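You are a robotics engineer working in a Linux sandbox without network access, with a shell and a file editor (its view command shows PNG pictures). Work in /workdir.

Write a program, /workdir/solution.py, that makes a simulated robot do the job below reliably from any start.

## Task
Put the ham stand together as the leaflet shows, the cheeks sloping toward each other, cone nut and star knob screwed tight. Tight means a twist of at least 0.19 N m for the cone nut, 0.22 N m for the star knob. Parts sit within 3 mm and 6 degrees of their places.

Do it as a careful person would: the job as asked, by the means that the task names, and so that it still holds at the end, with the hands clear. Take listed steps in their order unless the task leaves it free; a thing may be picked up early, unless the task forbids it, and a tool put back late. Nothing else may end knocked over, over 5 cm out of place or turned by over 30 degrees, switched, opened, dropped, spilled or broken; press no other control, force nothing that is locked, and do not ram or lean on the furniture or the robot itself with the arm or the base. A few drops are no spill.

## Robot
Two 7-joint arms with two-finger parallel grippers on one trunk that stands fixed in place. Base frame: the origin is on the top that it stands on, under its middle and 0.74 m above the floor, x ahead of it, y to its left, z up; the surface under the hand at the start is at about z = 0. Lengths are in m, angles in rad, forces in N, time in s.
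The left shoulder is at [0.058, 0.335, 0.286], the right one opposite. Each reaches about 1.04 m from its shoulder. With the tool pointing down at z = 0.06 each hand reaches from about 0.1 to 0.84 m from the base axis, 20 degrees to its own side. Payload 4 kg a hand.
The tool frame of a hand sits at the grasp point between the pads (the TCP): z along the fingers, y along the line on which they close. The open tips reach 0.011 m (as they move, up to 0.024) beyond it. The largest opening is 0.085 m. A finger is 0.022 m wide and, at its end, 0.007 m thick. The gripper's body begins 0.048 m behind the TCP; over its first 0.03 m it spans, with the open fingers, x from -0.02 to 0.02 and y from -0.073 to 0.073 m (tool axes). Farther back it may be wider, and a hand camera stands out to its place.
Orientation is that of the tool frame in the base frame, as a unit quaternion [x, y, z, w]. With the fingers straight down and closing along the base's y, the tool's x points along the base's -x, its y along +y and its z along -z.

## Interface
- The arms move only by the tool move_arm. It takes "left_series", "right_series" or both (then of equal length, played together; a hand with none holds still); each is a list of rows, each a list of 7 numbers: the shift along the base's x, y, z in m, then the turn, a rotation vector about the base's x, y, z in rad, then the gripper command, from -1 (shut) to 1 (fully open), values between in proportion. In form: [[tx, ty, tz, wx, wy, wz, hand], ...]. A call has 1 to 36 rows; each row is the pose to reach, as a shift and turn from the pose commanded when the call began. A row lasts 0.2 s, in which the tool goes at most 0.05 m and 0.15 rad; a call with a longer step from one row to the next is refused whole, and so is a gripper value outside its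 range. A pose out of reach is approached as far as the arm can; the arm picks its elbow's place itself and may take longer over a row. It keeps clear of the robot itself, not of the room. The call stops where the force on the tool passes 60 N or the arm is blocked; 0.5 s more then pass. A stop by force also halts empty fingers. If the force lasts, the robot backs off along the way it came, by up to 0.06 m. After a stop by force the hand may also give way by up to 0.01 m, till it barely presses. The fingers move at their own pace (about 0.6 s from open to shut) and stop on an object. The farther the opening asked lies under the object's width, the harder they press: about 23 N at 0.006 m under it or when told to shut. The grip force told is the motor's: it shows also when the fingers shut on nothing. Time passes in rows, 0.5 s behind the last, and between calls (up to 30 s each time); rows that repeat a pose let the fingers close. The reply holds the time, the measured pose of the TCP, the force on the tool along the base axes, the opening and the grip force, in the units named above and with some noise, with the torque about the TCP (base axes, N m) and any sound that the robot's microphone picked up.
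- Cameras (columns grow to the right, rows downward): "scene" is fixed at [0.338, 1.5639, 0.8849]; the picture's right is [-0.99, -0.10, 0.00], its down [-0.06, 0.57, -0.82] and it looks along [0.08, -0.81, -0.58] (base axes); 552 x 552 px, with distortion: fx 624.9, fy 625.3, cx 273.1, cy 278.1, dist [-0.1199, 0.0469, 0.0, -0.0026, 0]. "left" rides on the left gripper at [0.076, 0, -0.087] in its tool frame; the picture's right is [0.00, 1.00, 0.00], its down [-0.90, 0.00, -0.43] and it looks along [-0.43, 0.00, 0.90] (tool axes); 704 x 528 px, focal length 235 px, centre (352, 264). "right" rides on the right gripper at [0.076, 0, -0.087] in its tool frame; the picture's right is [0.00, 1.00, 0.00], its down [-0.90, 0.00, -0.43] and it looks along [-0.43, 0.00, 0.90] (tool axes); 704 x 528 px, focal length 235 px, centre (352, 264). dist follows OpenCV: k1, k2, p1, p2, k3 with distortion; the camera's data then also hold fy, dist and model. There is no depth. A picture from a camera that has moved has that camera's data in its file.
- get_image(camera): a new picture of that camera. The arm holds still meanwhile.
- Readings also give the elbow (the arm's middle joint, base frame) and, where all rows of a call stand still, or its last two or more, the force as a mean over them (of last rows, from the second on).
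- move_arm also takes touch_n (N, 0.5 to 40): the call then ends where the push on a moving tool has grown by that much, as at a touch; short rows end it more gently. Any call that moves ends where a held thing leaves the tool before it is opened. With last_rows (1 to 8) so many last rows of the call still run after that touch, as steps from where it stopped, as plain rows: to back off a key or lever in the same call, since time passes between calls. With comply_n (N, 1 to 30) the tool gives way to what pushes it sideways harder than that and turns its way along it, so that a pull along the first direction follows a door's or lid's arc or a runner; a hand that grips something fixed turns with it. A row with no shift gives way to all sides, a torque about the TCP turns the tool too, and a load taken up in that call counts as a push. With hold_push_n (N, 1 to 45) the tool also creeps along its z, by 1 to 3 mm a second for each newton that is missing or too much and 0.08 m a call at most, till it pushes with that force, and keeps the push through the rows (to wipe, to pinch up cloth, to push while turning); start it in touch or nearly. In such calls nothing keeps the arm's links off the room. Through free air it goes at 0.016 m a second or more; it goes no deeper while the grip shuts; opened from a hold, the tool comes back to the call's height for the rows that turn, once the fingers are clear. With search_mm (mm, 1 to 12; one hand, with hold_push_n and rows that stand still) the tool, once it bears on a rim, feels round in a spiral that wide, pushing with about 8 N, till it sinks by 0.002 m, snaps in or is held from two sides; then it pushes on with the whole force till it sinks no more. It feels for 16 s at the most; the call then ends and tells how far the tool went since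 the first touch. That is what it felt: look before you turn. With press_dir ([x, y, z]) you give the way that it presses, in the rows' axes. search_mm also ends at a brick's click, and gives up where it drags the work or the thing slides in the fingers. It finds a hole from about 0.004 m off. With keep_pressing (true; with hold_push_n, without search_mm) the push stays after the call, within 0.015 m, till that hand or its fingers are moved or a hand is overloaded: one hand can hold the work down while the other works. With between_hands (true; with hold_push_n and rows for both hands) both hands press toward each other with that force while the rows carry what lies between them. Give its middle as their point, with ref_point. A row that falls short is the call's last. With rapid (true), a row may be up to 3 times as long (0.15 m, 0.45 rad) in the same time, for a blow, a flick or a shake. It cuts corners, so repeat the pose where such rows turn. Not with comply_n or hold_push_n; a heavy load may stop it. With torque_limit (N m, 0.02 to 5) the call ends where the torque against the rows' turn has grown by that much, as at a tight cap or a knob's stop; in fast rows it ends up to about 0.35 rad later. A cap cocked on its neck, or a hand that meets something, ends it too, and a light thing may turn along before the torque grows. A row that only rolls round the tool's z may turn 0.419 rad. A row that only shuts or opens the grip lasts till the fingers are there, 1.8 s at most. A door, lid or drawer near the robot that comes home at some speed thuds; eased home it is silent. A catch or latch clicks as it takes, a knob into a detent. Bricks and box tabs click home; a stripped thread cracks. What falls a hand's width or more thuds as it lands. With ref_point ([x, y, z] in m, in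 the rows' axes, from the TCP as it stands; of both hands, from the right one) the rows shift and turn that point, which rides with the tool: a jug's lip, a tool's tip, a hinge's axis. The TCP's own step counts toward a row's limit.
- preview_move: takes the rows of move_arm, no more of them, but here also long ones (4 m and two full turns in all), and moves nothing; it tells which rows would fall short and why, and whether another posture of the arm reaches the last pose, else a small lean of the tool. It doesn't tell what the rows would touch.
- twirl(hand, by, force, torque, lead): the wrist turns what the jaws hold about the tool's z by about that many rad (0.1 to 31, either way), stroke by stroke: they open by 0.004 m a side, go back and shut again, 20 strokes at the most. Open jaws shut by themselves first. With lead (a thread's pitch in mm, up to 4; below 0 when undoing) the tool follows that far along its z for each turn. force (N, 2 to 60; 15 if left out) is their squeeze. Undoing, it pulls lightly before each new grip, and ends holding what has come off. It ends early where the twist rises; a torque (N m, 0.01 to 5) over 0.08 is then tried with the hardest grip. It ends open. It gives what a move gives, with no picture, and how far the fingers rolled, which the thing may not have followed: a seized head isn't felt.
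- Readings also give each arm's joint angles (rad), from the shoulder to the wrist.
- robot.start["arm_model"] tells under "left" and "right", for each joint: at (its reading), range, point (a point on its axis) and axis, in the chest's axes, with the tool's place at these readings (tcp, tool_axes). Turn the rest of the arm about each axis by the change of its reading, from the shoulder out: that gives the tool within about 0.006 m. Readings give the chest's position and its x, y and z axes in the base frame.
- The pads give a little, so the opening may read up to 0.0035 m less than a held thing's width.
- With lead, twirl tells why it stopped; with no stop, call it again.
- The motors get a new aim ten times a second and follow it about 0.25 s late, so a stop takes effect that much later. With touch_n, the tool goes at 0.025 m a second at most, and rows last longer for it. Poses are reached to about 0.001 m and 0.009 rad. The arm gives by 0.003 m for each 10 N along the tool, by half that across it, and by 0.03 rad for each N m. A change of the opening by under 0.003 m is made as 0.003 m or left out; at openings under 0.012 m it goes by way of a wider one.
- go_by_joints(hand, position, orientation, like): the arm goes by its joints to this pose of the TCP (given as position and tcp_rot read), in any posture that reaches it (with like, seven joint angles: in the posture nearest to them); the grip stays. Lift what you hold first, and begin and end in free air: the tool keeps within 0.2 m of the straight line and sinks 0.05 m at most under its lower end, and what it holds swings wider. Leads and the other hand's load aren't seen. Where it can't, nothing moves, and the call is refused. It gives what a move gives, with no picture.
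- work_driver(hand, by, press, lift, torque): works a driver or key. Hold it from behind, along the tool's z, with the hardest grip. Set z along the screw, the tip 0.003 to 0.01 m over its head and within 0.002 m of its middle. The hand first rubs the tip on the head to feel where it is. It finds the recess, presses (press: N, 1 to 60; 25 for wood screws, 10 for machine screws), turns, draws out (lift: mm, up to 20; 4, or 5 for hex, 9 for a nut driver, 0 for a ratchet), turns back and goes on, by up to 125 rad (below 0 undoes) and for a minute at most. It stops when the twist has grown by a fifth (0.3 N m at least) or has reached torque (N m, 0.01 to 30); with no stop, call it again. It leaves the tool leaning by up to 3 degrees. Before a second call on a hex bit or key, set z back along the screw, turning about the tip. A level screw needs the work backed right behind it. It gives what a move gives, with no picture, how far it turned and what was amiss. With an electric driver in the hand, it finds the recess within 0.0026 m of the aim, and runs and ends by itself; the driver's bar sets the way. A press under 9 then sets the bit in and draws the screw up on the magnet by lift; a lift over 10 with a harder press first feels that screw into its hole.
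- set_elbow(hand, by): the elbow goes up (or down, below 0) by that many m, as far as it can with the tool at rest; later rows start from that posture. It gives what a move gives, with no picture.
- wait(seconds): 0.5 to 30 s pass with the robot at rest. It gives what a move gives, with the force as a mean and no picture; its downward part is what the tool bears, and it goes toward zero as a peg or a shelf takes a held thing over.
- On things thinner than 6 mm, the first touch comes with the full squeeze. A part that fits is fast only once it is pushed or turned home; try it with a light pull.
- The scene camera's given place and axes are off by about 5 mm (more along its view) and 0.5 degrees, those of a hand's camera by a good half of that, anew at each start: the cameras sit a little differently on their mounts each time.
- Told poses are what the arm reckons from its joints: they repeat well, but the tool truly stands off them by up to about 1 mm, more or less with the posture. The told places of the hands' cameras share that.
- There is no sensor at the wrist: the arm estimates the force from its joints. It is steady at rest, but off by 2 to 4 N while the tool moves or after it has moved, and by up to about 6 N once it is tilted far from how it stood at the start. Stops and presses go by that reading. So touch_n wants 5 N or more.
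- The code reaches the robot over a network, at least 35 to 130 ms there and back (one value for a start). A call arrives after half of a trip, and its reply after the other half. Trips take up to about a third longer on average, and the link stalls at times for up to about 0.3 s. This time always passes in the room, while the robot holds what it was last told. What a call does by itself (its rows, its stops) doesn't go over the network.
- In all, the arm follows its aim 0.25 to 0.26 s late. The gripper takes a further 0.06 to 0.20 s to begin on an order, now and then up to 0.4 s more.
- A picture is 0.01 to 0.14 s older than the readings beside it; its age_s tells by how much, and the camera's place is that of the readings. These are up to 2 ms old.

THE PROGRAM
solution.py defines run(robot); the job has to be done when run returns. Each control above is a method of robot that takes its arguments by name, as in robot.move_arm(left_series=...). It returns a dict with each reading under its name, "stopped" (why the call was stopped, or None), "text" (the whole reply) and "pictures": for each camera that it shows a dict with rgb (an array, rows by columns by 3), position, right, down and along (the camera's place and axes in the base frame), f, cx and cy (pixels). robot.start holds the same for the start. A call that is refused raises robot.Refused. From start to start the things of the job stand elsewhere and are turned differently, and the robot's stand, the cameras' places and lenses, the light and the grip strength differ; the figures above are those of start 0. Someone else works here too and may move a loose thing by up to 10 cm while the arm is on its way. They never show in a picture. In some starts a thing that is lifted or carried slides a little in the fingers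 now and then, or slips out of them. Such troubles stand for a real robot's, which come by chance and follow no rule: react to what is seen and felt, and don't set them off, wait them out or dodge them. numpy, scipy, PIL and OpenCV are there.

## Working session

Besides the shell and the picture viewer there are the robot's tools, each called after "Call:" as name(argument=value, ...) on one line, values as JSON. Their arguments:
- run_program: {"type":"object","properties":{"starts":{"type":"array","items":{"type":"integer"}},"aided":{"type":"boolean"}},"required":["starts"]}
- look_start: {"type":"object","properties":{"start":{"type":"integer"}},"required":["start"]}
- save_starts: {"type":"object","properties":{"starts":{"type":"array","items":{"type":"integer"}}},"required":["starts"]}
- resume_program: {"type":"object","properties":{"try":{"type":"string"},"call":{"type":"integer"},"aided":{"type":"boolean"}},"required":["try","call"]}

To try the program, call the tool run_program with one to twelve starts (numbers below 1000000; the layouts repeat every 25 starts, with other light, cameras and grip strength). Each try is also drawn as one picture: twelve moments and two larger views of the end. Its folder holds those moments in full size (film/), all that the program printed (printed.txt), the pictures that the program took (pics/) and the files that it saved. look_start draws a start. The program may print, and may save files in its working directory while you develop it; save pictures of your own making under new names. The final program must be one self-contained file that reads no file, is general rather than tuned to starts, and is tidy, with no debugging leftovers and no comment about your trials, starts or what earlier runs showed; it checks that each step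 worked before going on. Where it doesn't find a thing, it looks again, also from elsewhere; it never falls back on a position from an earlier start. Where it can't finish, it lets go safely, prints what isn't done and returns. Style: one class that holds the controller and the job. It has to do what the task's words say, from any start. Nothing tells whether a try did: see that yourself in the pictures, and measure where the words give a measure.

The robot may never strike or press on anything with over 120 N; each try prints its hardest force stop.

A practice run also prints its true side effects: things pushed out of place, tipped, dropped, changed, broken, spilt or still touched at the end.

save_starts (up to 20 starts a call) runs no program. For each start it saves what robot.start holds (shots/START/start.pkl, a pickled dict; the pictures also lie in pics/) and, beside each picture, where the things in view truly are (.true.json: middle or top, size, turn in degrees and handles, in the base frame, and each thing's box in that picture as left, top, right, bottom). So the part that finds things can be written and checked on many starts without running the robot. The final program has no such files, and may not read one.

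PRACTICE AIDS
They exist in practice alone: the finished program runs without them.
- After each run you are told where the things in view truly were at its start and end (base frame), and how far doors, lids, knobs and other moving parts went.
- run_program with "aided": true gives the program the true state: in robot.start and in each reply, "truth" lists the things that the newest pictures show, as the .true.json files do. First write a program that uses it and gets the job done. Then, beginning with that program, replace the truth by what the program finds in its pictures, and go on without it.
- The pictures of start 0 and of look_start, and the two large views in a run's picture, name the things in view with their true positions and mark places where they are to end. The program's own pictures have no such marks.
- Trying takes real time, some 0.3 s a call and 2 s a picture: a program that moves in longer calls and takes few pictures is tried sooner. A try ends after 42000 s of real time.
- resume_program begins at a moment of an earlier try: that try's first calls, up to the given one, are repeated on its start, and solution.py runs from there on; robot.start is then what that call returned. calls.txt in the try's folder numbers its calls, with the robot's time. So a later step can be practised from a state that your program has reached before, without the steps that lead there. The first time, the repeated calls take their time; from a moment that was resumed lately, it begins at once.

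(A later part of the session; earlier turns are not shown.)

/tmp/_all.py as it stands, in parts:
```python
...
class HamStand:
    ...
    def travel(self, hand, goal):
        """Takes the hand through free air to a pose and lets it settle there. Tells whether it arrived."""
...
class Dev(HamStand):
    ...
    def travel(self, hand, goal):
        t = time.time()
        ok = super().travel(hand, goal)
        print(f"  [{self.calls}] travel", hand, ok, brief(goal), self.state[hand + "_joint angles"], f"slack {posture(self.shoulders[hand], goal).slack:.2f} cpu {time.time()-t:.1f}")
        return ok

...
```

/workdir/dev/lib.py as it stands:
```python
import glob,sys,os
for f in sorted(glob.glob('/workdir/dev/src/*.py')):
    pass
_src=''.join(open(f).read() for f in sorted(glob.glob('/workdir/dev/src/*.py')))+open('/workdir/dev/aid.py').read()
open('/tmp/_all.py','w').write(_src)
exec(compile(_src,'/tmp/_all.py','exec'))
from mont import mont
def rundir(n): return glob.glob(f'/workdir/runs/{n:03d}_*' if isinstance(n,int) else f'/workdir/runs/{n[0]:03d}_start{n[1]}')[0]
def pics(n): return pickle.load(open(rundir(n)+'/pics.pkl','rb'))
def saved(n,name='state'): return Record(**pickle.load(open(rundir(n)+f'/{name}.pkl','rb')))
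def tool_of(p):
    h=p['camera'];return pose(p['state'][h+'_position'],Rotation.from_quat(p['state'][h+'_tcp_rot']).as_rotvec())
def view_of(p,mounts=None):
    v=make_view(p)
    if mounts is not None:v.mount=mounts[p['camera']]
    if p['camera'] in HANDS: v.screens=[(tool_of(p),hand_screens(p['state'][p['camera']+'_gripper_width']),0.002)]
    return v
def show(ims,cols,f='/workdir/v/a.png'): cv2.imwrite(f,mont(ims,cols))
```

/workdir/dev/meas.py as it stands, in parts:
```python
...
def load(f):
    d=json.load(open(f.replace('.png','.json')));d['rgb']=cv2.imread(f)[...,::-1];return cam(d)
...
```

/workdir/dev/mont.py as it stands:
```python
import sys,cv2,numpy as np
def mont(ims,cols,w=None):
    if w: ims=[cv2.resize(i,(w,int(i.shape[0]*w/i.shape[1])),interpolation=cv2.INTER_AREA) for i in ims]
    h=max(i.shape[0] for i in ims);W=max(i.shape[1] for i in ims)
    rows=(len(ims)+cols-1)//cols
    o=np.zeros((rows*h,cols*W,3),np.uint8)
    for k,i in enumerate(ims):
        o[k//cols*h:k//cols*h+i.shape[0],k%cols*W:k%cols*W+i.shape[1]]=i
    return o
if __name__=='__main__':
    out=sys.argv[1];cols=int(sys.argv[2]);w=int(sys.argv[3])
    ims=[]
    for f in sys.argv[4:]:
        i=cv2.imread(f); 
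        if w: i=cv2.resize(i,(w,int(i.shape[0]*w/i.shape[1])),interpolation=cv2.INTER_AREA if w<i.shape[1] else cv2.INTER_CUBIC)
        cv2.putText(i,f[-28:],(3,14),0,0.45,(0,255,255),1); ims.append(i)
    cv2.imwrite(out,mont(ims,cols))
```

Call:
run_program(starts=[50,53,57,61,65,69,72,74], aided=true)

```text
start 50: the program ran to its end; ended at 32 s after 22 calls; force stops 0; side effects: none; picture: runs/017_start50/film.png
truly, at the start (base frame, m): ham stand board middle [0.445, 0.381, 0.02], turned -134.0 degrees; stand post middle [0.259, 0.25, 0.1], turned -168.0 degrees; stand arm middle [0.288, 0.487, 0.009], turned 53.0 degrees; hoof rest middle [0.218, 0.082, 0.049], turned -142.0 degrees; side cheek middle [0.774, 0.659, 0.039], turned 82.0 degrees; side cheek middle [0.662, 0.736, 0.039], turned 99.0 degrees; steel dish middle [0.497, 0.684, 0.008], turned 43.0 degrees; cone nut middle [0.744, 0.413, 0.014], turned -173.0 degrees; star knob middle [0.102, 0.049, 0.014], turned 161.0 degrees; parts block middle [0.261, 0.116, 0.013], turned -142.0 degrees; leaflet middle [0.579, 0.158, 0.133], turned -130.0 degrees; cheek holder middle [0.651, 0.58, 0.013], turned -135.0 degrees
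truly, at the end (base frame, m): ham stand board middle [0.445, 0.381, 0.02], turned -134.0 degrees; stand post middle [0.259, 0.25, 0.1], turned -168.0 degrees; stand arm middle [0.288, 0.487, 0.009], turned 53.0 degrees; hoof rest middle [0.218, 0.082, 0.049], turned -142.0 degrees; side cheek middle [0.774, 0.659, 0.039], turned 82.0 degrees; side cheek middle [0.662, 0.736, 0.039], turned 99.0 degrees; steel dish middle [0.497, 0.684, 0.008], turned 43.0 degrees; cone nut middle [0.744, 0.413, 0.014], turned -173.0 degrees; star knob middle [0.102, 0.049, 0.014], turned 161.0 degrees; parts block middle [0.261, 0.116, 0.013], turned -142.0 degrees; leaflet middle [0.579, 0.158, 0.133], turned -130.0 degrees

start 53: the program ran to its end; ended at 42 s after 29 calls; force stops 0; side effects: none; picture: runs/017_start53/film.png
truly, at the start (base frame, m): ham stand board middle [0.541, -0.192, 0.02], turned 136.0 degrees; stand post middle [0.404, -0.27, 0.1], turned 144.0 degrees; stand arm middle [0.409, 0.084, 0.009], turned -171.0 degrees; hoof rest middle [0.236, -0.006, 0.049], turned 124.0 degrees; side cheek middle [0.857, -0.311, 0.039], turned 169.0 degrees; side cheek middle [0.457, -0.299, 0.039], turned -127.0 degrees; steel dish middle [0.743, -0.341, 0.008], turned 52.0 degrees; cone nut middle [0.83, -0.458, 0.014], turned 104.0 degrees; star knob middle [0.54, -0.006, 0.014], turned -116.0 degrees; leaflet middle [0.33, -0.495, 0.133], turned 134.0 degrees; cheek holder middle [0.686, -0.474, 0.013], turned 135.0 degrees; parts block middle [0.267, -0.052, 0.013], turned 124.0 degrees
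truly, at the end (base frame, m): ham stand board middle [0.541, -0.192, 0.02], turned 136.0 degrees; stand post middle [0.404, -0.27, 0.1], turned 144.0 degrees; stand arm middle [0.409, 0.084, 0.009], turned -171.0 degrees; hoof rest middle [0.236, -0.006, 0.049], turned 124.0 degrees; side cheek middle [0.857, -0.311, 0.039], turned 169.0 degrees; side cheek middle [0.457, -0.299, 0.039], turned -127.0 degrees; steel dish middle [0.743, -0.341, 0.008], turned 52.0 degrees; cone nut middle [0.83, -0.458, 0.014], turned 104.0 degrees; star knob middle [0.54, -0.006, 0.014], turned -116.0 degrees; parts block middle [0.267, -0.052, 0.013], turned 124.0 degrees

start 57: the program ran to its end; ended at 34 s after 23 calls; force stops 0; side effects: none; picture: runs/017_start57/film.png
truly, at the start (base frame, m): ham stand board middle [0.551, -0.23, 0.02], turned -134.0 degrees; stand post middle [0.197, -0.019, 0.1], turned -40.0 degrees; stand arm middle [0.417, 0.021, 0.009], turned -117.0 degrees; hoof rest middle [0.216, -0.109, 0.049], turned 137.0 degrees; side cheek middle [0.858, -0.447, 0.039], turned -84.0 degrees; side cheek middle [0.68, -0.375, 0.039], turned 134.0 degrees; steel dish middle [0.775, -0.33, 0.008], turned -67.0 degrees; cone nut middle [0.968, -0.461, 0.014], turned -52.0 degrees; star knob middle [0.535, -0.052, 0.014], turned -112.0 degrees; leaflet middle [0.408, -0.535, 0.133], turned 137.0 degrees; parts block middle [0.256, -0.146, 0.013], turned 137.0 degrees; cheek holder middle [0.756, -0.545, 0.013], turned 135.0 degrees
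truly, at the end (base frame, m): ham stand board middle [0.551, -0.23, 0.02], turned -134.0 degrees; stand post middle [0.197, -0.019, 0.1], turned -40.0 degrees; stand arm middle [0.417, 0.021, 0.009], turned -117.0 degrees; hoof rest middle [0.216, -0.109, 0.049], turned 137.0 degrees; side cheek middle [0.858, -0.447, 0.039], turned -84.0 degrees; side cheek middle [0.68, -0.375, 0.039], turned 134.0 degrees; steel dish middle [0.775, -0.33, 0.008], turned -67.0 degrees; cone nut middle [0.968, -0.461, 0.014], turned -52.0 degrees; star knob middle [0.535, -0.052, 0.014], turned -112.0 degrees; parts block middle [0.256, -0.146, 0.013], turned 137.0 degrees

start 61: the program ran to its end; ended at 34 s after 22 calls; force stops 0; side effects: none; picture: runs/017_start61/film.png
truly, at the start (base frame, m): ham stand board middle [0.745, -0.282, 0.02], turned 135.0 degrees; stand post middle [0.3, -0.219, 0.1], turned 104.0 degrees; stand arm middle [0.546, -0.064, 0.009], turned 178.0 degrees; hoof rest middle [0.306, -0.026, 0.049], turned 116.0 degrees; side cheek middle [0.585, -0.527, 0.039], turned -125.0 degrees; side cheek middle [0.881, -0.519, 0.039], turned 146.0 degrees; steel dish middle [0.811, -0.61, 0.008], turned -136.0 degrees; cone nut middle [0.635, -0.432, 0.014], turned 121.0 degrees; star knob middle [0.22, 0.044, 0.014], turned 35.0 degrees; leaflet middle [0.349, -0.522, 0.133], turned 135.0 degrees; parts block middle [0.33, -0.075, 0.013], turned 116.0 degrees; cheek holder middle [0.721, -0.509, 0.013], turned 135.0 degrees
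truly, at the end (base frame, m): ham stand board middle [0.745, -0.282, 0.02], turned 135.0 degrees; stand post middle [0.3, -0.219, 0.1], turned 104.0 degrees; stand arm middle [0.546, -0.064, 0.009], turned 178.0 degrees; hoof rest middle [0.306, -0.026, 0.049], turned 116.0 degrees; side cheek middle [0.585, -0.527, 0.039], turned -125.0 degrees; side cheek middle [0.881, -0.519, 0.039], turned 146.0 degrees; steel dish middle [0.811, -0.61, 0.008], turned -136.0 degrees; cone nut middle [0.635, -0.432, 0.014], turned 121.0 degrees; star knob middle [0.22, 0.044, 0.014], turned 35.0 degrees; parts block middle [0.33, -0.075, 0.013], turned 116.0 degrees

start 65: the program ran to its end; ended at 32 s after 21 calls; force stops 0; side effects: none; picture: runs/017_start65/film.png
truly, at the start (base frame, m): ham stand board middle [0.553, -0.29, 0.02], turned 137.0 degrees; stand post middle [0.355, -0.299, 0.1], turned 112.0 degrees; stand arm middle [0.253, 0.121, 0.009], turned 132.0 degrees; hoof rest middle [0.186, -0.102, 0.049], turned 127.0 degrees; side cheek middle [0.799, -0.678, 0.039], turned 35.0 degrees; side cheek middle [0.813, -0.516, 0.039], turned -87.0 degrees; steel dish middle [0.511, -0.476, 0.008], turned -127.0 degrees; cone nut middle [0.656, -0.613, 0.014], turned 30.0 degrees; star knob middle [0.558, -0.087, 0.014], turned 149.0 degrees; leaflet middle [0.288, -0.51, 0.133], turned 132.0 degrees; parts block middle [0.22, -0.145, 0.013], turned 127.0 degrees
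truly, at the end (base frame, m): ham stand board middle [0.553, -0.29, 0.02], turned 137.0 degrees; stand post middle [0.355, -0.299, 0.1], turned 112.0 degrees; stand arm middle [0.253, 0.121, 0.009], turned 132.0 degrees; hoof rest middle [0.186, -0.102, 0.049], turned 127.0 degrees; side cheek middle [0.799, -0.678, 0.039], turned 35.0 degrees; side cheek middle [0.813, -0.516, 0.039], turned -87.0 degrees; steel dish middle [0.511, -0.476, 0.008], turned -127.0 degrees; cone nut middle [0.656, -0.613, 0.014], turned 30.0 degrees; star knob middle [0.558, -0.087, 0.014], turned 149.0 degrees; parts block middle [0.22, -0.145, 0.013], turned 127.0 degrees

start 69: the program ran to its end; ended at 34 s after 25 calls; force stops 0; side effects: none; picture: runs/017_start69/film.png
truly, at the start (base frame, m): ham stand board middle [0.445, -0.272, 0.02], turned 30.0 degrees; stand post middle [0.243, -0.046, 0.1], turned -44.0 degrees; stand arm middle [0.168, 0.108, 0.009], turned -113.0 degrees; hoof rest middle [0.157, -0.1, 0.049], turned 110.0 degrees; side cheek middle [0.472, -0.524, 0.039], turned 19.0 degrees; side cheek middle [0.75, -0.514, 0.039], turned -4.0 degrees; steel dish middle [0.865, -0.466, 0.008], turned 45.0 degrees; cone nut middle [0.664, -0.436, 0.014], turned -160.0 degrees; star knob middle [0.401, -0.05, 0.014], turned 97.0 degrees; leaflet middle [0.261, -0.561, 0.133], turned 136.0 degrees; cheek holder middle [0.651, -0.58, 0.013], turned 135.0 degrees
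truly, at the end (base frame, m): ham stand board middle [0.445, -0.272, 0.02], turned 30.0 degrees; stand post middle [0.243, -0.046, 0.1], turned -44.0 degrees; stand arm middle [0.168, 0.108, 0.009], turned -113.0 degrees; hoof rest middle [0.157, -0.1, 0.049], turned 110.0 degrees; side cheek middle [0.472, -0.524, 0.039], turned 19.0 degrees; side cheek middle [0.75, -0.514, 0.039], turned -4.0 degrees; steel dish middle [0.865, -0.466, 0.008], turned 45.0 degrees; cone nut middle [0.664, -0.436, 0.014], turned -160.0 degrees; star knob middle [0.401, -0.05, 0.014], turned 97.0 degrees; parts block middle [0.176, -0.152, 0.013], turned 110.0 degrees

start 72: the program ran to its end; ended at 145 s after 166 calls; force stops 0; side effects: none; picture: runs/017_start72/film.png
truly, at the start (base frame, m): ham stand board middle [0.521, -0.336, 0.02], turned 46.0 degrees; stand post middle [0.233, -0.069, 0.1], turned -43.0 degrees; stand arm middle [0.345, -0.133, 0.009], turned -45.0 degrees; hoof rest middle [0.238, -0.174, 0.049], turned 139.0 degrees; side cheek middle [0.598, -0.596, 0.039], turned 10.0 degrees; side cheek middle [0.81, -0.636, 0.039], turned 122.0 degrees; steel dish middle [0.769, -0.505, 0.008], turned 55.0 degrees; cone nut middle [0.923, -0.586, 0.014], turned -11.0 degrees; star knob middle [0.298, 0.039, 0.014], turned -60.0 degrees; parts block middle [0.279, -0.21, 0.013], turned 139.0 degrees; leaflet middle [0.236, -0.541, 0.133], turned 136.0 degrees; cheek holder middle [0.721, -0.651, 0.013], turned 135.0 degrees
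truly, at the end (base frame, m): ham stand board middle [0.521, -0.336, 0.02], turned 46.0 degrees; stand post middle [0.233, -0.069, 0.1], turned -43.0 degrees; stand arm middle [0.345, -0.133, 0.009], turned -45.0 degrees; hoof rest middle [0.238, -0.174, 0.049], turned 139.0 degrees; side cheek middle [0.598, -0.596, 0.039], turned 10.0 degrees; side cheek middle [0.81, -0.636, 0.039], turned 122.0 degrees; steel dish middle [0.769, -0.505, 0.008], turned 55.0 degrees; cone nut middle [0.923, -0.586, 0.014], turned -11.0 degrees; star knob middle [0.298, 0.039, 0.014], turned -60.0 degrees; parts block middle [0.279, -0.21, 0.013], turned 139.0 degrees

start 74: the program ran to its end; ended at 34 s after 22 calls; force stops 0; side effects: none; picture: runs/017_start74/film.png
truly, at the start (base frame, m): ham stand board middle [0.317, 0.442, 0.02], turned -133.0 degrees; stand post middle [-0.035, 0.28, 0.1], turned 168.0 degrees; stand arm middle [0.17, 0.5, 0.009], turned -137.0 degrees; hoof rest middle [0.082, 0.189, 0.049], turned -136.0 degrees; side cheek middle [0.338, 0.677, 0.039], turned -104.0 degrees; side cheek middle [0.366, 0.273, 0.039], turned -127.0 degrees; steel dish middle [0.515, 0.692, 0.008], turned -142.0 degrees; cone nut middle [0.455, 0.373, 0.014], turned -131.0 degrees; star knob middle [0.135, 0.076, 0.014], turned 30.0 degrees; leaflet middle [0.484, 0.123, 0.133], turned -133.0 degrees; cheek holder middle [0.58, 0.58, 0.013], turned -135.0 degrees; parts block middle [0.122, 0.227, 0.013], turned -136.0 degrees
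truly, at the end (base frame, m): ham stand board middle [0.317, 0.442, 0.02], turned -133.0 degrees; stand post middle [-0.035, 0.28, 0.1], turned 168.0 degrees; stand arm middle [0.17, 0.5, 0.009], turned -137.0 degrees; hoof rest middle [0.082, 0.189, 0.049], turned -136.0 degrees; side cheek middle [0.338, 0.677, 0.039], turned -104.0 degrees; side cheek middle [0.366, 0.273, 0.039], turned -127.0 degrees; steel dish middle [0.515, 0.692, 0.008], turned -142.0 degrees; cone nut middle [0.455, 0.373, 0.014], turned -131.0 degrees; star knob middle [0.135, 0.076, 0.014], turned 30.0 degrees; leaflet middle [0.484, 0.123, 0.133], turned -133.0 degrees; parts block middle [0.122, 0.227, 0.013], turned -136.0 degrees
```

```bash
cd /workdir; ls runs | tail -8; grep -c "travel.*False" runs/*start[567]?/log.txt | tail -10; cat > /tmp/t.py <<'EOF'
import sys;sys.path.insert(0,'/workdir/dev')
from lib import *
ims=[]
for d in sorted(glob.glob('/workdir/runs/*start[567]?')):
    P=pickle.load(open(d+'/pics.pkl','rb'))
    for p in (P[4],P[6]): ims.append(cv2.resize(np.ascontiguousarray(p['rgb'][...,::-1]),None,fx=.68,fy=.68,interpolation=cv2.INTER_AREA))
show(ims,4)
EOF
rm -f v/a.png; python3 /tmp/t.py
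```

```text
017_start50
017_start53
017_start57
017_start61
017_start65
017_start69
017_start72
017_start74
runs/017_start50/log.txt:0
runs/017_start53/log.txt:0
runs/017_start57/log.txt:0
runs/017_start61/log.txt:0
runs/017_start65/log.txt:0
runs/017_start69/log.txt:0
runs/017_start72/log.txt:20
runs/017_start74/log.txt:0
```

View /workdir/v/a.png

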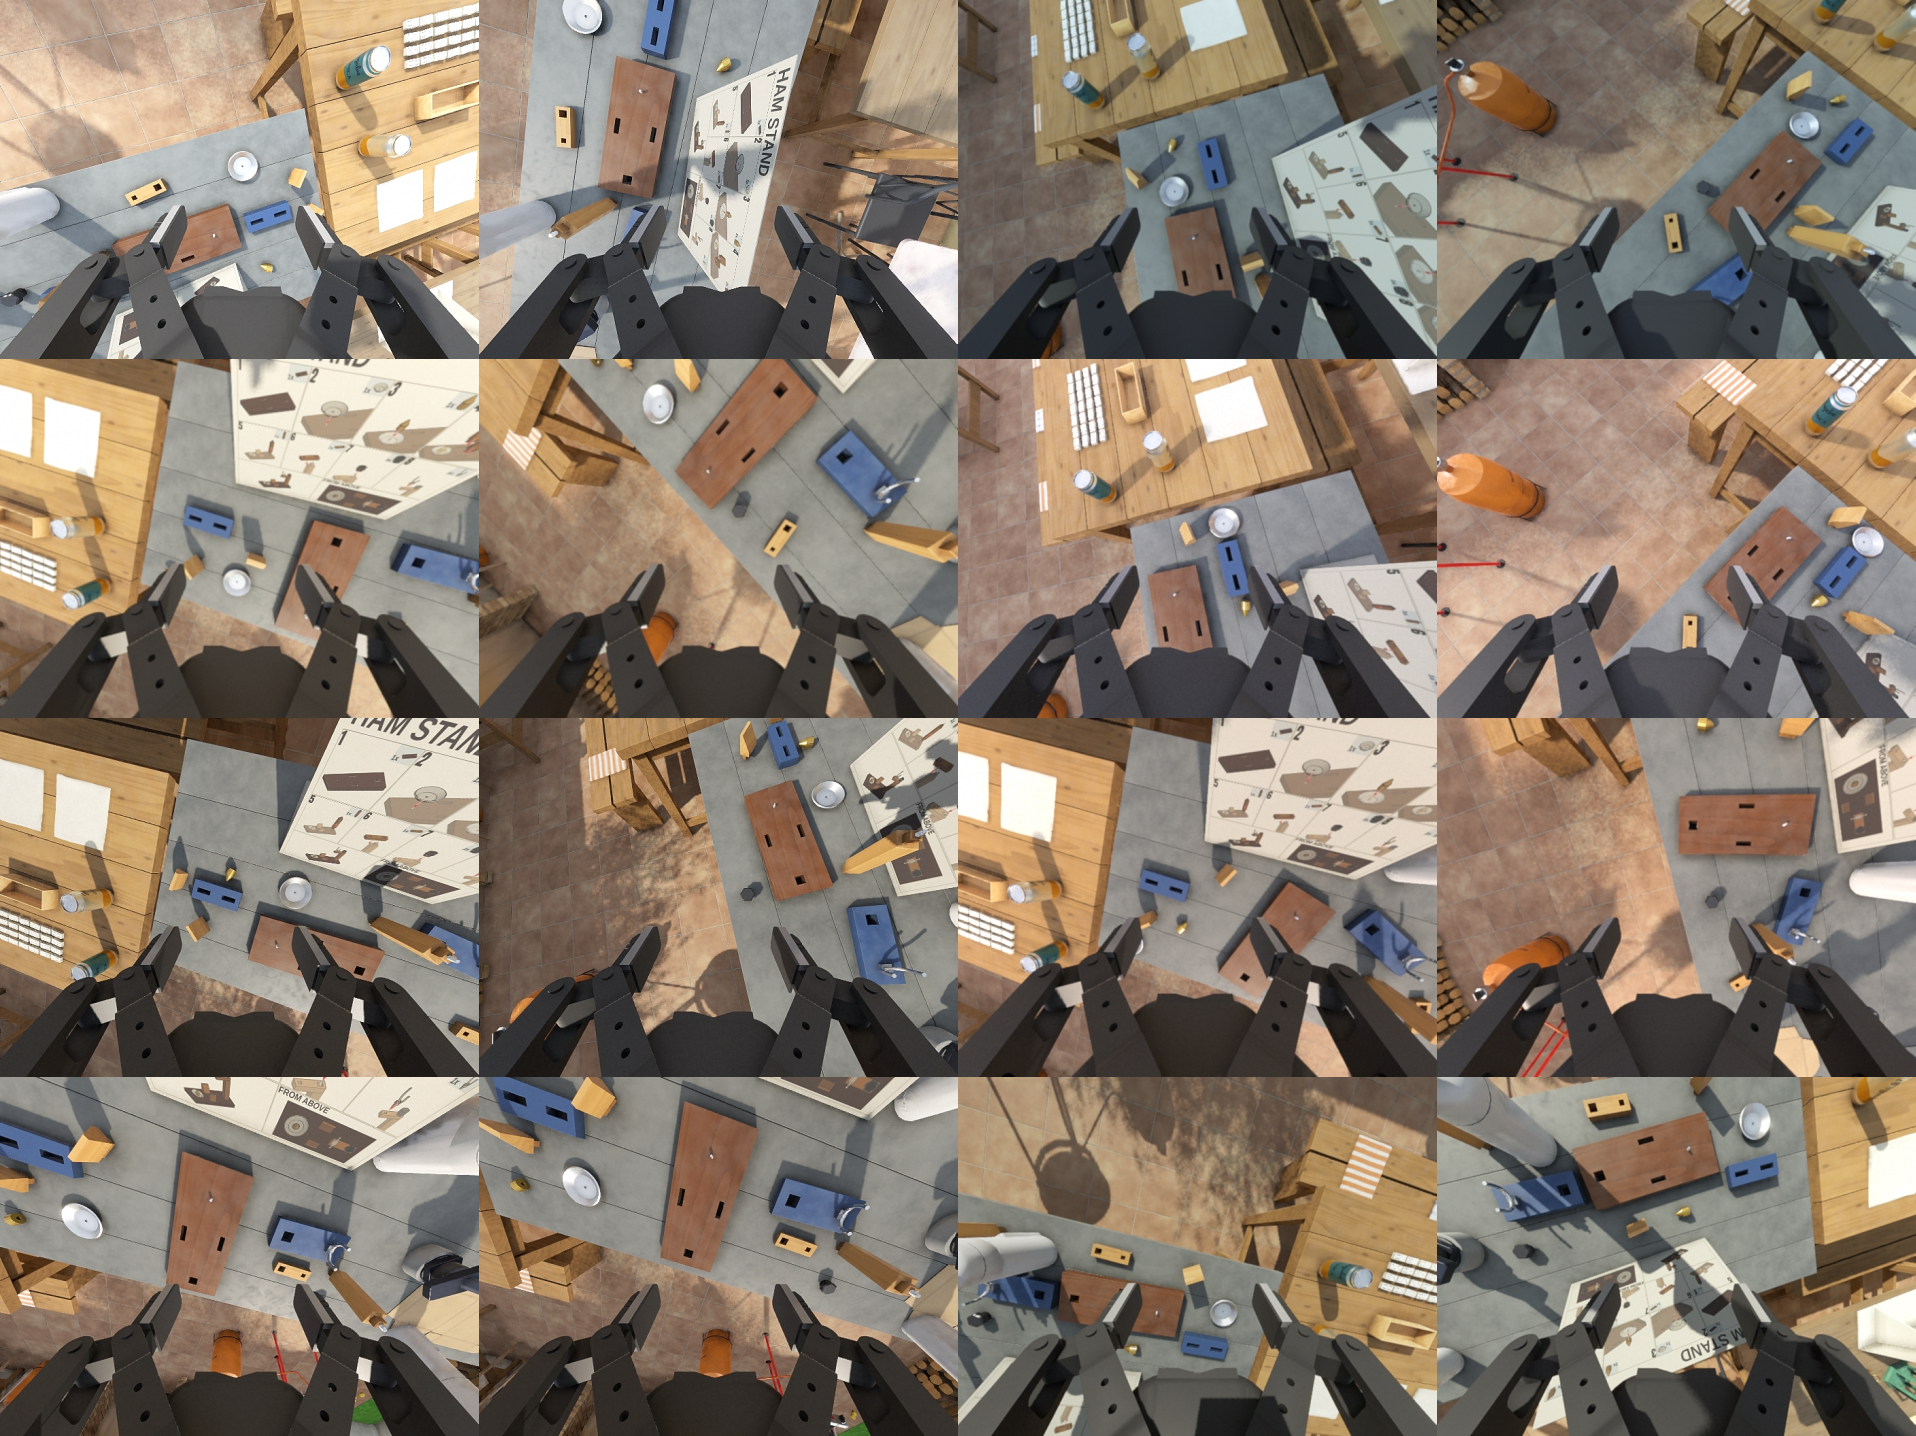

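```bash
cd /workdir && wc -l dev/src/*.py dev/*.py && cat dev/build.sh && cat dev/src/a_geometry.py dev/src/b_parts.py
```

```text
  114 dev/src/a_geometry.py
  130 dev/src/b_parts.py
  148 dev/src/c_vision.py
  151 dev/src/d_motion.py
  211 dev/src/e_control.py
   18 dev/src/f_finding.py
  155 dev/src/g_job.py
  122 dev/aid.py
   75 dev/base.py
   83 dev/dims.py
   41 dev/e1.py
    5 dev/fits.py
   21 dev/lay.py
   18 dev/lib.py
   10 dev/m1.py
   16 dev/m2.py
   14 dev/m3.py
   15 dev/m4.py
   21 dev/meas.py
   17 dev/mont.py
   41 dev/plantest.py
    7 dev/truth.py
   35 dev/x1.py
   16 dev/x2.py
 1484 total
#!/bin/bash
# build.sh [extra dev files...] : concatenates the sources (and dev add-ons) into solution.py
cd /workdir; cat dev/src/*.py "$@" > solution.py; python3 -c "import ast;ast.parse(open('/workdir/solution.py').read())" && wc -l solution.py
import itertools
from types import SimpleNamespace as Record

import cv2
import numpy as np
from scipy import ndimage
from scipy.spatial import ConvexHull
from scipy.spatial.transform import Rotation, Slerp

X, Y, Z = np.eye(3)
MM = 0.001


# ---------------------------------------------------------------- poses

def pose(position=(0, 0, 0), turn=(0, 0, 0)):
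    """A 4 x 4 pose from a position and a rotation vector; both may be stacks."""
    position, turn = np.broadcast_arrays(np.asarray(position, float), np.asarray(turn, float))
    result = np.zeros(position.shape[:-1] + (4, 4))
    axes = Rotation.from_rotvec(turn.reshape(-1, 3).copy()).as_matrix()
    result[..., :3, :3] = axes.reshape(position.shape + (3,))
    result[..., :3, 3] = position
    result[..., 3, 3] = 1
    return result


def spin(angle, axis=Z):
    return pose(turn=np.multiply.outer(angle, axis))


def inverse(frame):
    return np.linalg.inv(frame)


def carry(frame, points):
    """Points given in a frame (or a stack of frames), in that frame's parent."""
    return points @ np.swapaxes(frame[..., :3, :3], -1, -2) + frame[..., None, :3, 3]


def turn_between(first, second):
    """The rotation vector, in parent axes, that takes one pose's axes to another's."""
    return Rotation.from_matrix(second[..., :3, :3] @ np.swapaxes(first[..., :3, :3], -1, -2)).as_rotvec()


def length(vectors):
    return np.linalg.norm(vectors, axis=-1)


def unit(vectors):
    return vectors / np.maximum(length(vectors), 1e-12)[..., None]


def dot(first, second):
    return np.sum(first * second, axis=-1)


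def apart(first, second):
    """How far two poses lie apart, in m; a turn counts as the way that it takes a point 0.2 m off."""
    return np.maximum(length(first[..., :3, 3] - second[..., :3, 3]), 0.2 * length(turn_between(first, second)))


def heading(vectors):
    return np.arctan2(vectors[..., 1], vectors[..., 0])


# ---------------------------------------------------------------- shapes (sizes in mm)

def box(x, y, z):
    """The corners of a box; each side is a width about zero or a (low, high) pair."""
    sides = [side if np.ndim(side) else (-side / 2, side / 2) for side in (x, y, z)]
    return np.array(list(itertools.product(*sides)), float)


def ring(radius, z, count=24, x=0.0):
    angles = np.arange(count) * 2 * np.pi / count
    return np.column_stack([x + radius * np.cos(angles), radius * np.sin(angles), np.full(count, z)])


def lathe(*profile, count=24, x=0.0):
    return np.vstack([ring(radius, z, count, x) for radius, z in profile])


def ball(radius):
    return lathe(*[(radius * np.cos(tilt), radius * np.sin(tilt)) for tilt in (-1.2, -0.4, 0.4, 1.2)], count=8)


def window(x, y, z, wide, deep):
    return np.array([[x + i * wide / 2, y + j * deep / 2, z] for i, j in ((1, 1), (-1, 1), (-1, -1), (1, -1))])


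def hulls(solids):
    """Convex solids as their corners and the planes that bound them."""
    return Record(solids=[corners * MM for corners in solids],
                  planes=[np.unique(ConvexHull(corners * MM).equations.round(7), axis=0) for corners in solids])


def shape(solids, marks=()):
    """Convex solids, and closed outlines on faces that look up, with a table of their edges."""
    edges = []
    for index, corners in enumerate(solids):
        hull = ConvexHull(corners * MM)
        found = {}
        for facet, beside in enumerate(hull.neighbors):
            for corner, other in enumerate(beside):
                normals = hull.equations[[facet, other], :3]
                if normals[0] @ normals[1] < 0.9999:
                    found[tuple(sorted(np.delete(hull.simplices[facet], corner)))] = normals
        for ends, normals in sorted(found.items()):
            edges.append((hull.points[list(ends)], normals, normals[0] @ normals[1] < 0.77, index))
    for outline in marks:
        for ends in zip(outline * MM, np.roll(outline, -1, axis=0) * MM):
            edges.append((ends, (Z, Z), True, 0))
    ends, normals, sharp, owner = map(np.array, zip(*edges))
    return Record(ends=ends, normals=normals, sharp=sharp, owner=owner, **vars(hulls(solids)))


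# ---------------------------------------------------------------- the things (sizes in mm)

def fingertip(opening):
    """How far the fingertips reach beyond the TCP: they swing forward as the jaws close."""
    return 0.011 + 0.057 * (np.sqrt(1 - (opening / 0.114 - 0.103) ** 2) - 0.766)


def grips(point, closing, width, angles, depths, cost=0.0, ahead=-Z, play=18):
    """Grips in a part's frame: the tips pass a point by a depth, coming in at angles about the closing line."""
    found = []
    for angle, depth, side in itertools.product(angles, depths, (1, -1)):
        along = Rotation.from_rotvec(np.radians(angle) * closing).apply(ahead)
        tool = pose(np.array(point) * MM + along * (depth * MM - fingertip(width * MM)))
        tool[:3, :3] = np.column_stack([np.cross(side * closing, along), side * closing, along])
        found.append(Record(tool=tool, held=tool, width=width * MM, opening=(width + play) * MM,
                            cost=cost + abs(angle) / 60 + (depths[0] - depth) / 8))
    return found


def dish_grips():
    """Pinches on the wall of the dish. One that is steeper than the wall lets the dish swing into line as it rises."""
    def pinch(point, lean, depth, play):
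        axes = spin(np.radians(lean), Y)[:3, :3]
        return grips(point, axes[:, 0], 3.5, (0,), (depth,), ahead=-axes[:, 2], play=play)

    found = []
    for point, lean, play, overlap, cost in (((40.5, 0, 7.5), 25, 11.5, 11, 0), ((40, 0, 9.3), 38, 9, 9, 0.3),
                                             ((39.3, 0, 10.5), 50, 7, 7, 0.3)):
        for grip, held in zip(pinch(point, lean, 0, play), pinch((44.7, 0, 15), 50, overlap, play)):
            found.append(Record(**{**vars(grip), "held": held.tool, "cost": cost}))
    return found


def resting(model, down):
    """The pose of a model that lies on the origin with one of its directions pointing down."""
    frame = pose(turn=Rotation.align_vectors([-Z], [unit(np.array(down, float))])[0].as_rotvec())
    corners = carry(frame, np.vstack(model.solids))
    low, high = corners.min(axis=0), corners.max(axis=0)
    return pose((-(low[0] + high[0]) / 2, -(low[1] + high[1]) / 2, -low[2])) @ frame


def outline_points(model):
    """Points along a model's edges, thinned to about one in 8 mm."""
    points = np.vstack([np.linspace(*ends, int(length(ends[1] - ends[0]) / 0.012) + 2) for ends in model.ends])
    return points[np.unique((points / 0.008).round(), axis=0, return_index=True)[1]]


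def kind(model, colour, folds=1, downs=(-Z,), holds=(), bulk=None):
    corners = np.vstack(model.solids)
    middle = (corners.min(axis=0) + corners.max(axis=0)) / 2
    return Record(model=model, colour=colour, middle=middle, radius=length(corners - middle).max(),
                  twins=spin(np.arange(folds) * 2 * np.pi / folds), grips=holds,
                  rests=[resting(model, down) for down in downs], bulk=bulk or model, outline=outline_points(model))


def hexagon(radius, z):
    angles = np.radians(np.add.outer(np.arange(6) * 60, (-4, 4))).ravel()
    return np.column_stack([radius * np.cos(angles), radius * np.sin(angles), np.full(12, z)])


def fork():
    """The two bent prongs of the hoof rest, as short straight tubes."""
    bends = np.radians([0, 22.5, 45, 67.5, 90])
    stations = [(27 * np.sin(bend), 57.5 - 27 * np.cos(bend), bend) for bend in bends] + [(27, 78, np.pi / 2)]
    cuts = [carry(pose((0, y, z), (bend - np.pi / 2, 0, 0)), ring(4, 0, 10)) for y, z, bend in stations]
    return [np.vstack(pair) * (1, side, 1) for side in (1, -1) for pair in zip(cuts, cuts[1:])]


def dish_wall():
    """The sloping wall of the dish, as twelve convex pieces."""
    cut = np.array([(29, 0, 0), (46, 0, 13.7), (43.5, 0, 16.2), (28, 0, 3)])
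    cuts = carry(spin(np.arange(13) * np.pi / 6), cut)
    return [np.vstack(pair) for pair in zip(cuts, cuts[1:])]


def prism(wide, profile):
    return np.array([(x, y, z) for x in (-wide / 2, wide / 2) for y, z in profile], float)


FAN = (0, 15, -15, 30, -30, 45, -45)
WIDE_FAN = FAN + (60, -60, 90, -90, 120, -120, 135, -135)

KINDS = {
    "board": kind(shape([box(350, 150, (4, 28)), lathe((3, 28), (3, 38.5), (2, 40), count=12, x=-105)],
                        [window(135, 0, 28, 24.5, 24.5), window(-5, 48, 28, 40.6, 12.5),
                         window(-5, -48, 28, 40.6, 12.5)]), "walnut"),
    "leaflet": kind(shape([prism(420, [(-96, 0), (-92, 0), (52, 265), (55, 264)])]), "paper",
                    bulk=hulls([prism(420, [(-96, 0), (97, 0), (97, 20), (56, 266), (50, 266)])])),
    "block": kind(shape([box(190, 80, (0, 26))], [window(-59, 0, 26, 26, 26)]), "blue"),
    "holder": kind(shape([box(150, 60, (0, 26))], [window(x, 0, 26, 42, 14) for x in (-40, 40)]), "blue", 2),
    "dish": kind(shape([lathe((29, 0), (46, 13.7), (43.5, 16.2), count=32)], [ring(28, 3, 32), ring(3.2, 3, 12)]),
                 "steel", 24, holds=dish_grips(), bulk=hulls([lathe((29, 0), (29, 3), count=12)] + dish_wall())),
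    "nut": kind(shape([lathe((13.2, 0), (13.2, 20), count=16), lathe((11.8, 20), (2.4, 40), count=16)]),
                "brass", 24, (-Z, X),
                grips((0, 0, 10), Y, 26.5, (0,), (6,)) + grips((0, 0, 13), Y, 26.5, (45, 135), (5,), play=14)
                + grips((0, 0, 11), Y, 26.5, (60, 75, 90, 105, 120), (5,), play=14)
                + grips((0, 0, 20), Z, 40, (0,), (6, 3), 1.5, -X, 12)),
    "cheek": kind(shape([prism(52, [(-16, 20), (16, 20), (16, 34), (-7, 78), (-16, 78)]), box(40, (-9, 3), (0, 20))]),
                  "beech", 1, (-Z, -Y, (0, 44, 23), X, -X),
                  grips((0, -3, 45), X, 52, WIDE_FAN, (15, 7))
                  + grips((0, 0, 28), Y, 32, FAN + (60, -60, 90, -90), (5, 0), 0.7, play=14)),
    "post": kind(shape([box(36, 36, (20, 170)), box(24, 24, (0, 20)), box(18, 18, (170, 186.5)),
                        lathe((4, 186.5), (4, 200), count=12)]), "beech", 4, (-Z, X),
                 grips((0, 0, 148), Y, 36, WIDE_FAN, (12, 8))),
    "arm": kind(shape([box(106, 36, (0, 18))], [window(35, 0, 18, 18.6, 18.6), window(-35, 0, 18, 12.6, 12.6)]),
                "beech", 1, (-Z, Y, -Y),
                grips((35, 0, 9), Y, 36, FAN[:5], (7, 4, 1.5)) + grips((-5, 0, 9), Z, 18, (0, 180), (10,), 1, Y)),
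    "knob": kind(shape([np.vstack([hexagon(21, 14), hexagon(21, 25), hexagon(18, 28)]), lathe((15, 0), (15, 14))]),
                 "black", 6, (-Z, Z, Y),
                 grips((0, 0, 19), Y, 37, FAN + (135, -135), (12, 8))
                 + grips((0, 0, 17), X, 42, (45, -45, 135, -135), (8,), 1)),
    "hoof": kind(shape([box(18, 22, (16, 28)), box(12, 12, (0, 16))] + fork()), "steel", 2, (-Z, (1, 0, 0.1)),
                 grips((0, 0, 22), X, 18, FAN[:3], (4, 1.5)) + grips((0, 0, 66), Y, 62, WIDE_FAN, (9, 2), 1.5)),
}

# The steps of the leaflet: a part, its kind, what it goes on, its seat there, how far it sinks into that seat,
# and for a screwed part the twist in N m that makes it tight.
STEPS = [Record(name=name, kind=sort, parent=parent, seat=pose(np.array(at) * MM, (0, 0, turn)), travel=travel * MM,
                torque=torque)
         for name, sort, parent, at, turn, travel, torque in (
    ("steel dish", "dish", "board", (-105, 0, 28), 0, 12, 0),
    ("cone nut", "nut", "board", (-105, 0, 31), 0, 9, 0.19),
    ("first cheek", "cheek", "board", (-5, -45, 8), 0, 20, 0),
    ("second cheek", "cheek", "board", (-5, 45, 8), np.pi, 20, 0),
    ("stand post", "post", "board", (135, 0, 8), 0, 20, 0),
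    ("stand arm", "arm", "post", (-35, 0, 170), 0, 30, 0),
    ("star knob", "knob", "post", (0, 0, 188), 0, 12, 0.22),
    ("hoof rest", "hoof", "arm", (-35, 0, 2), 0, 16, 0))]
```

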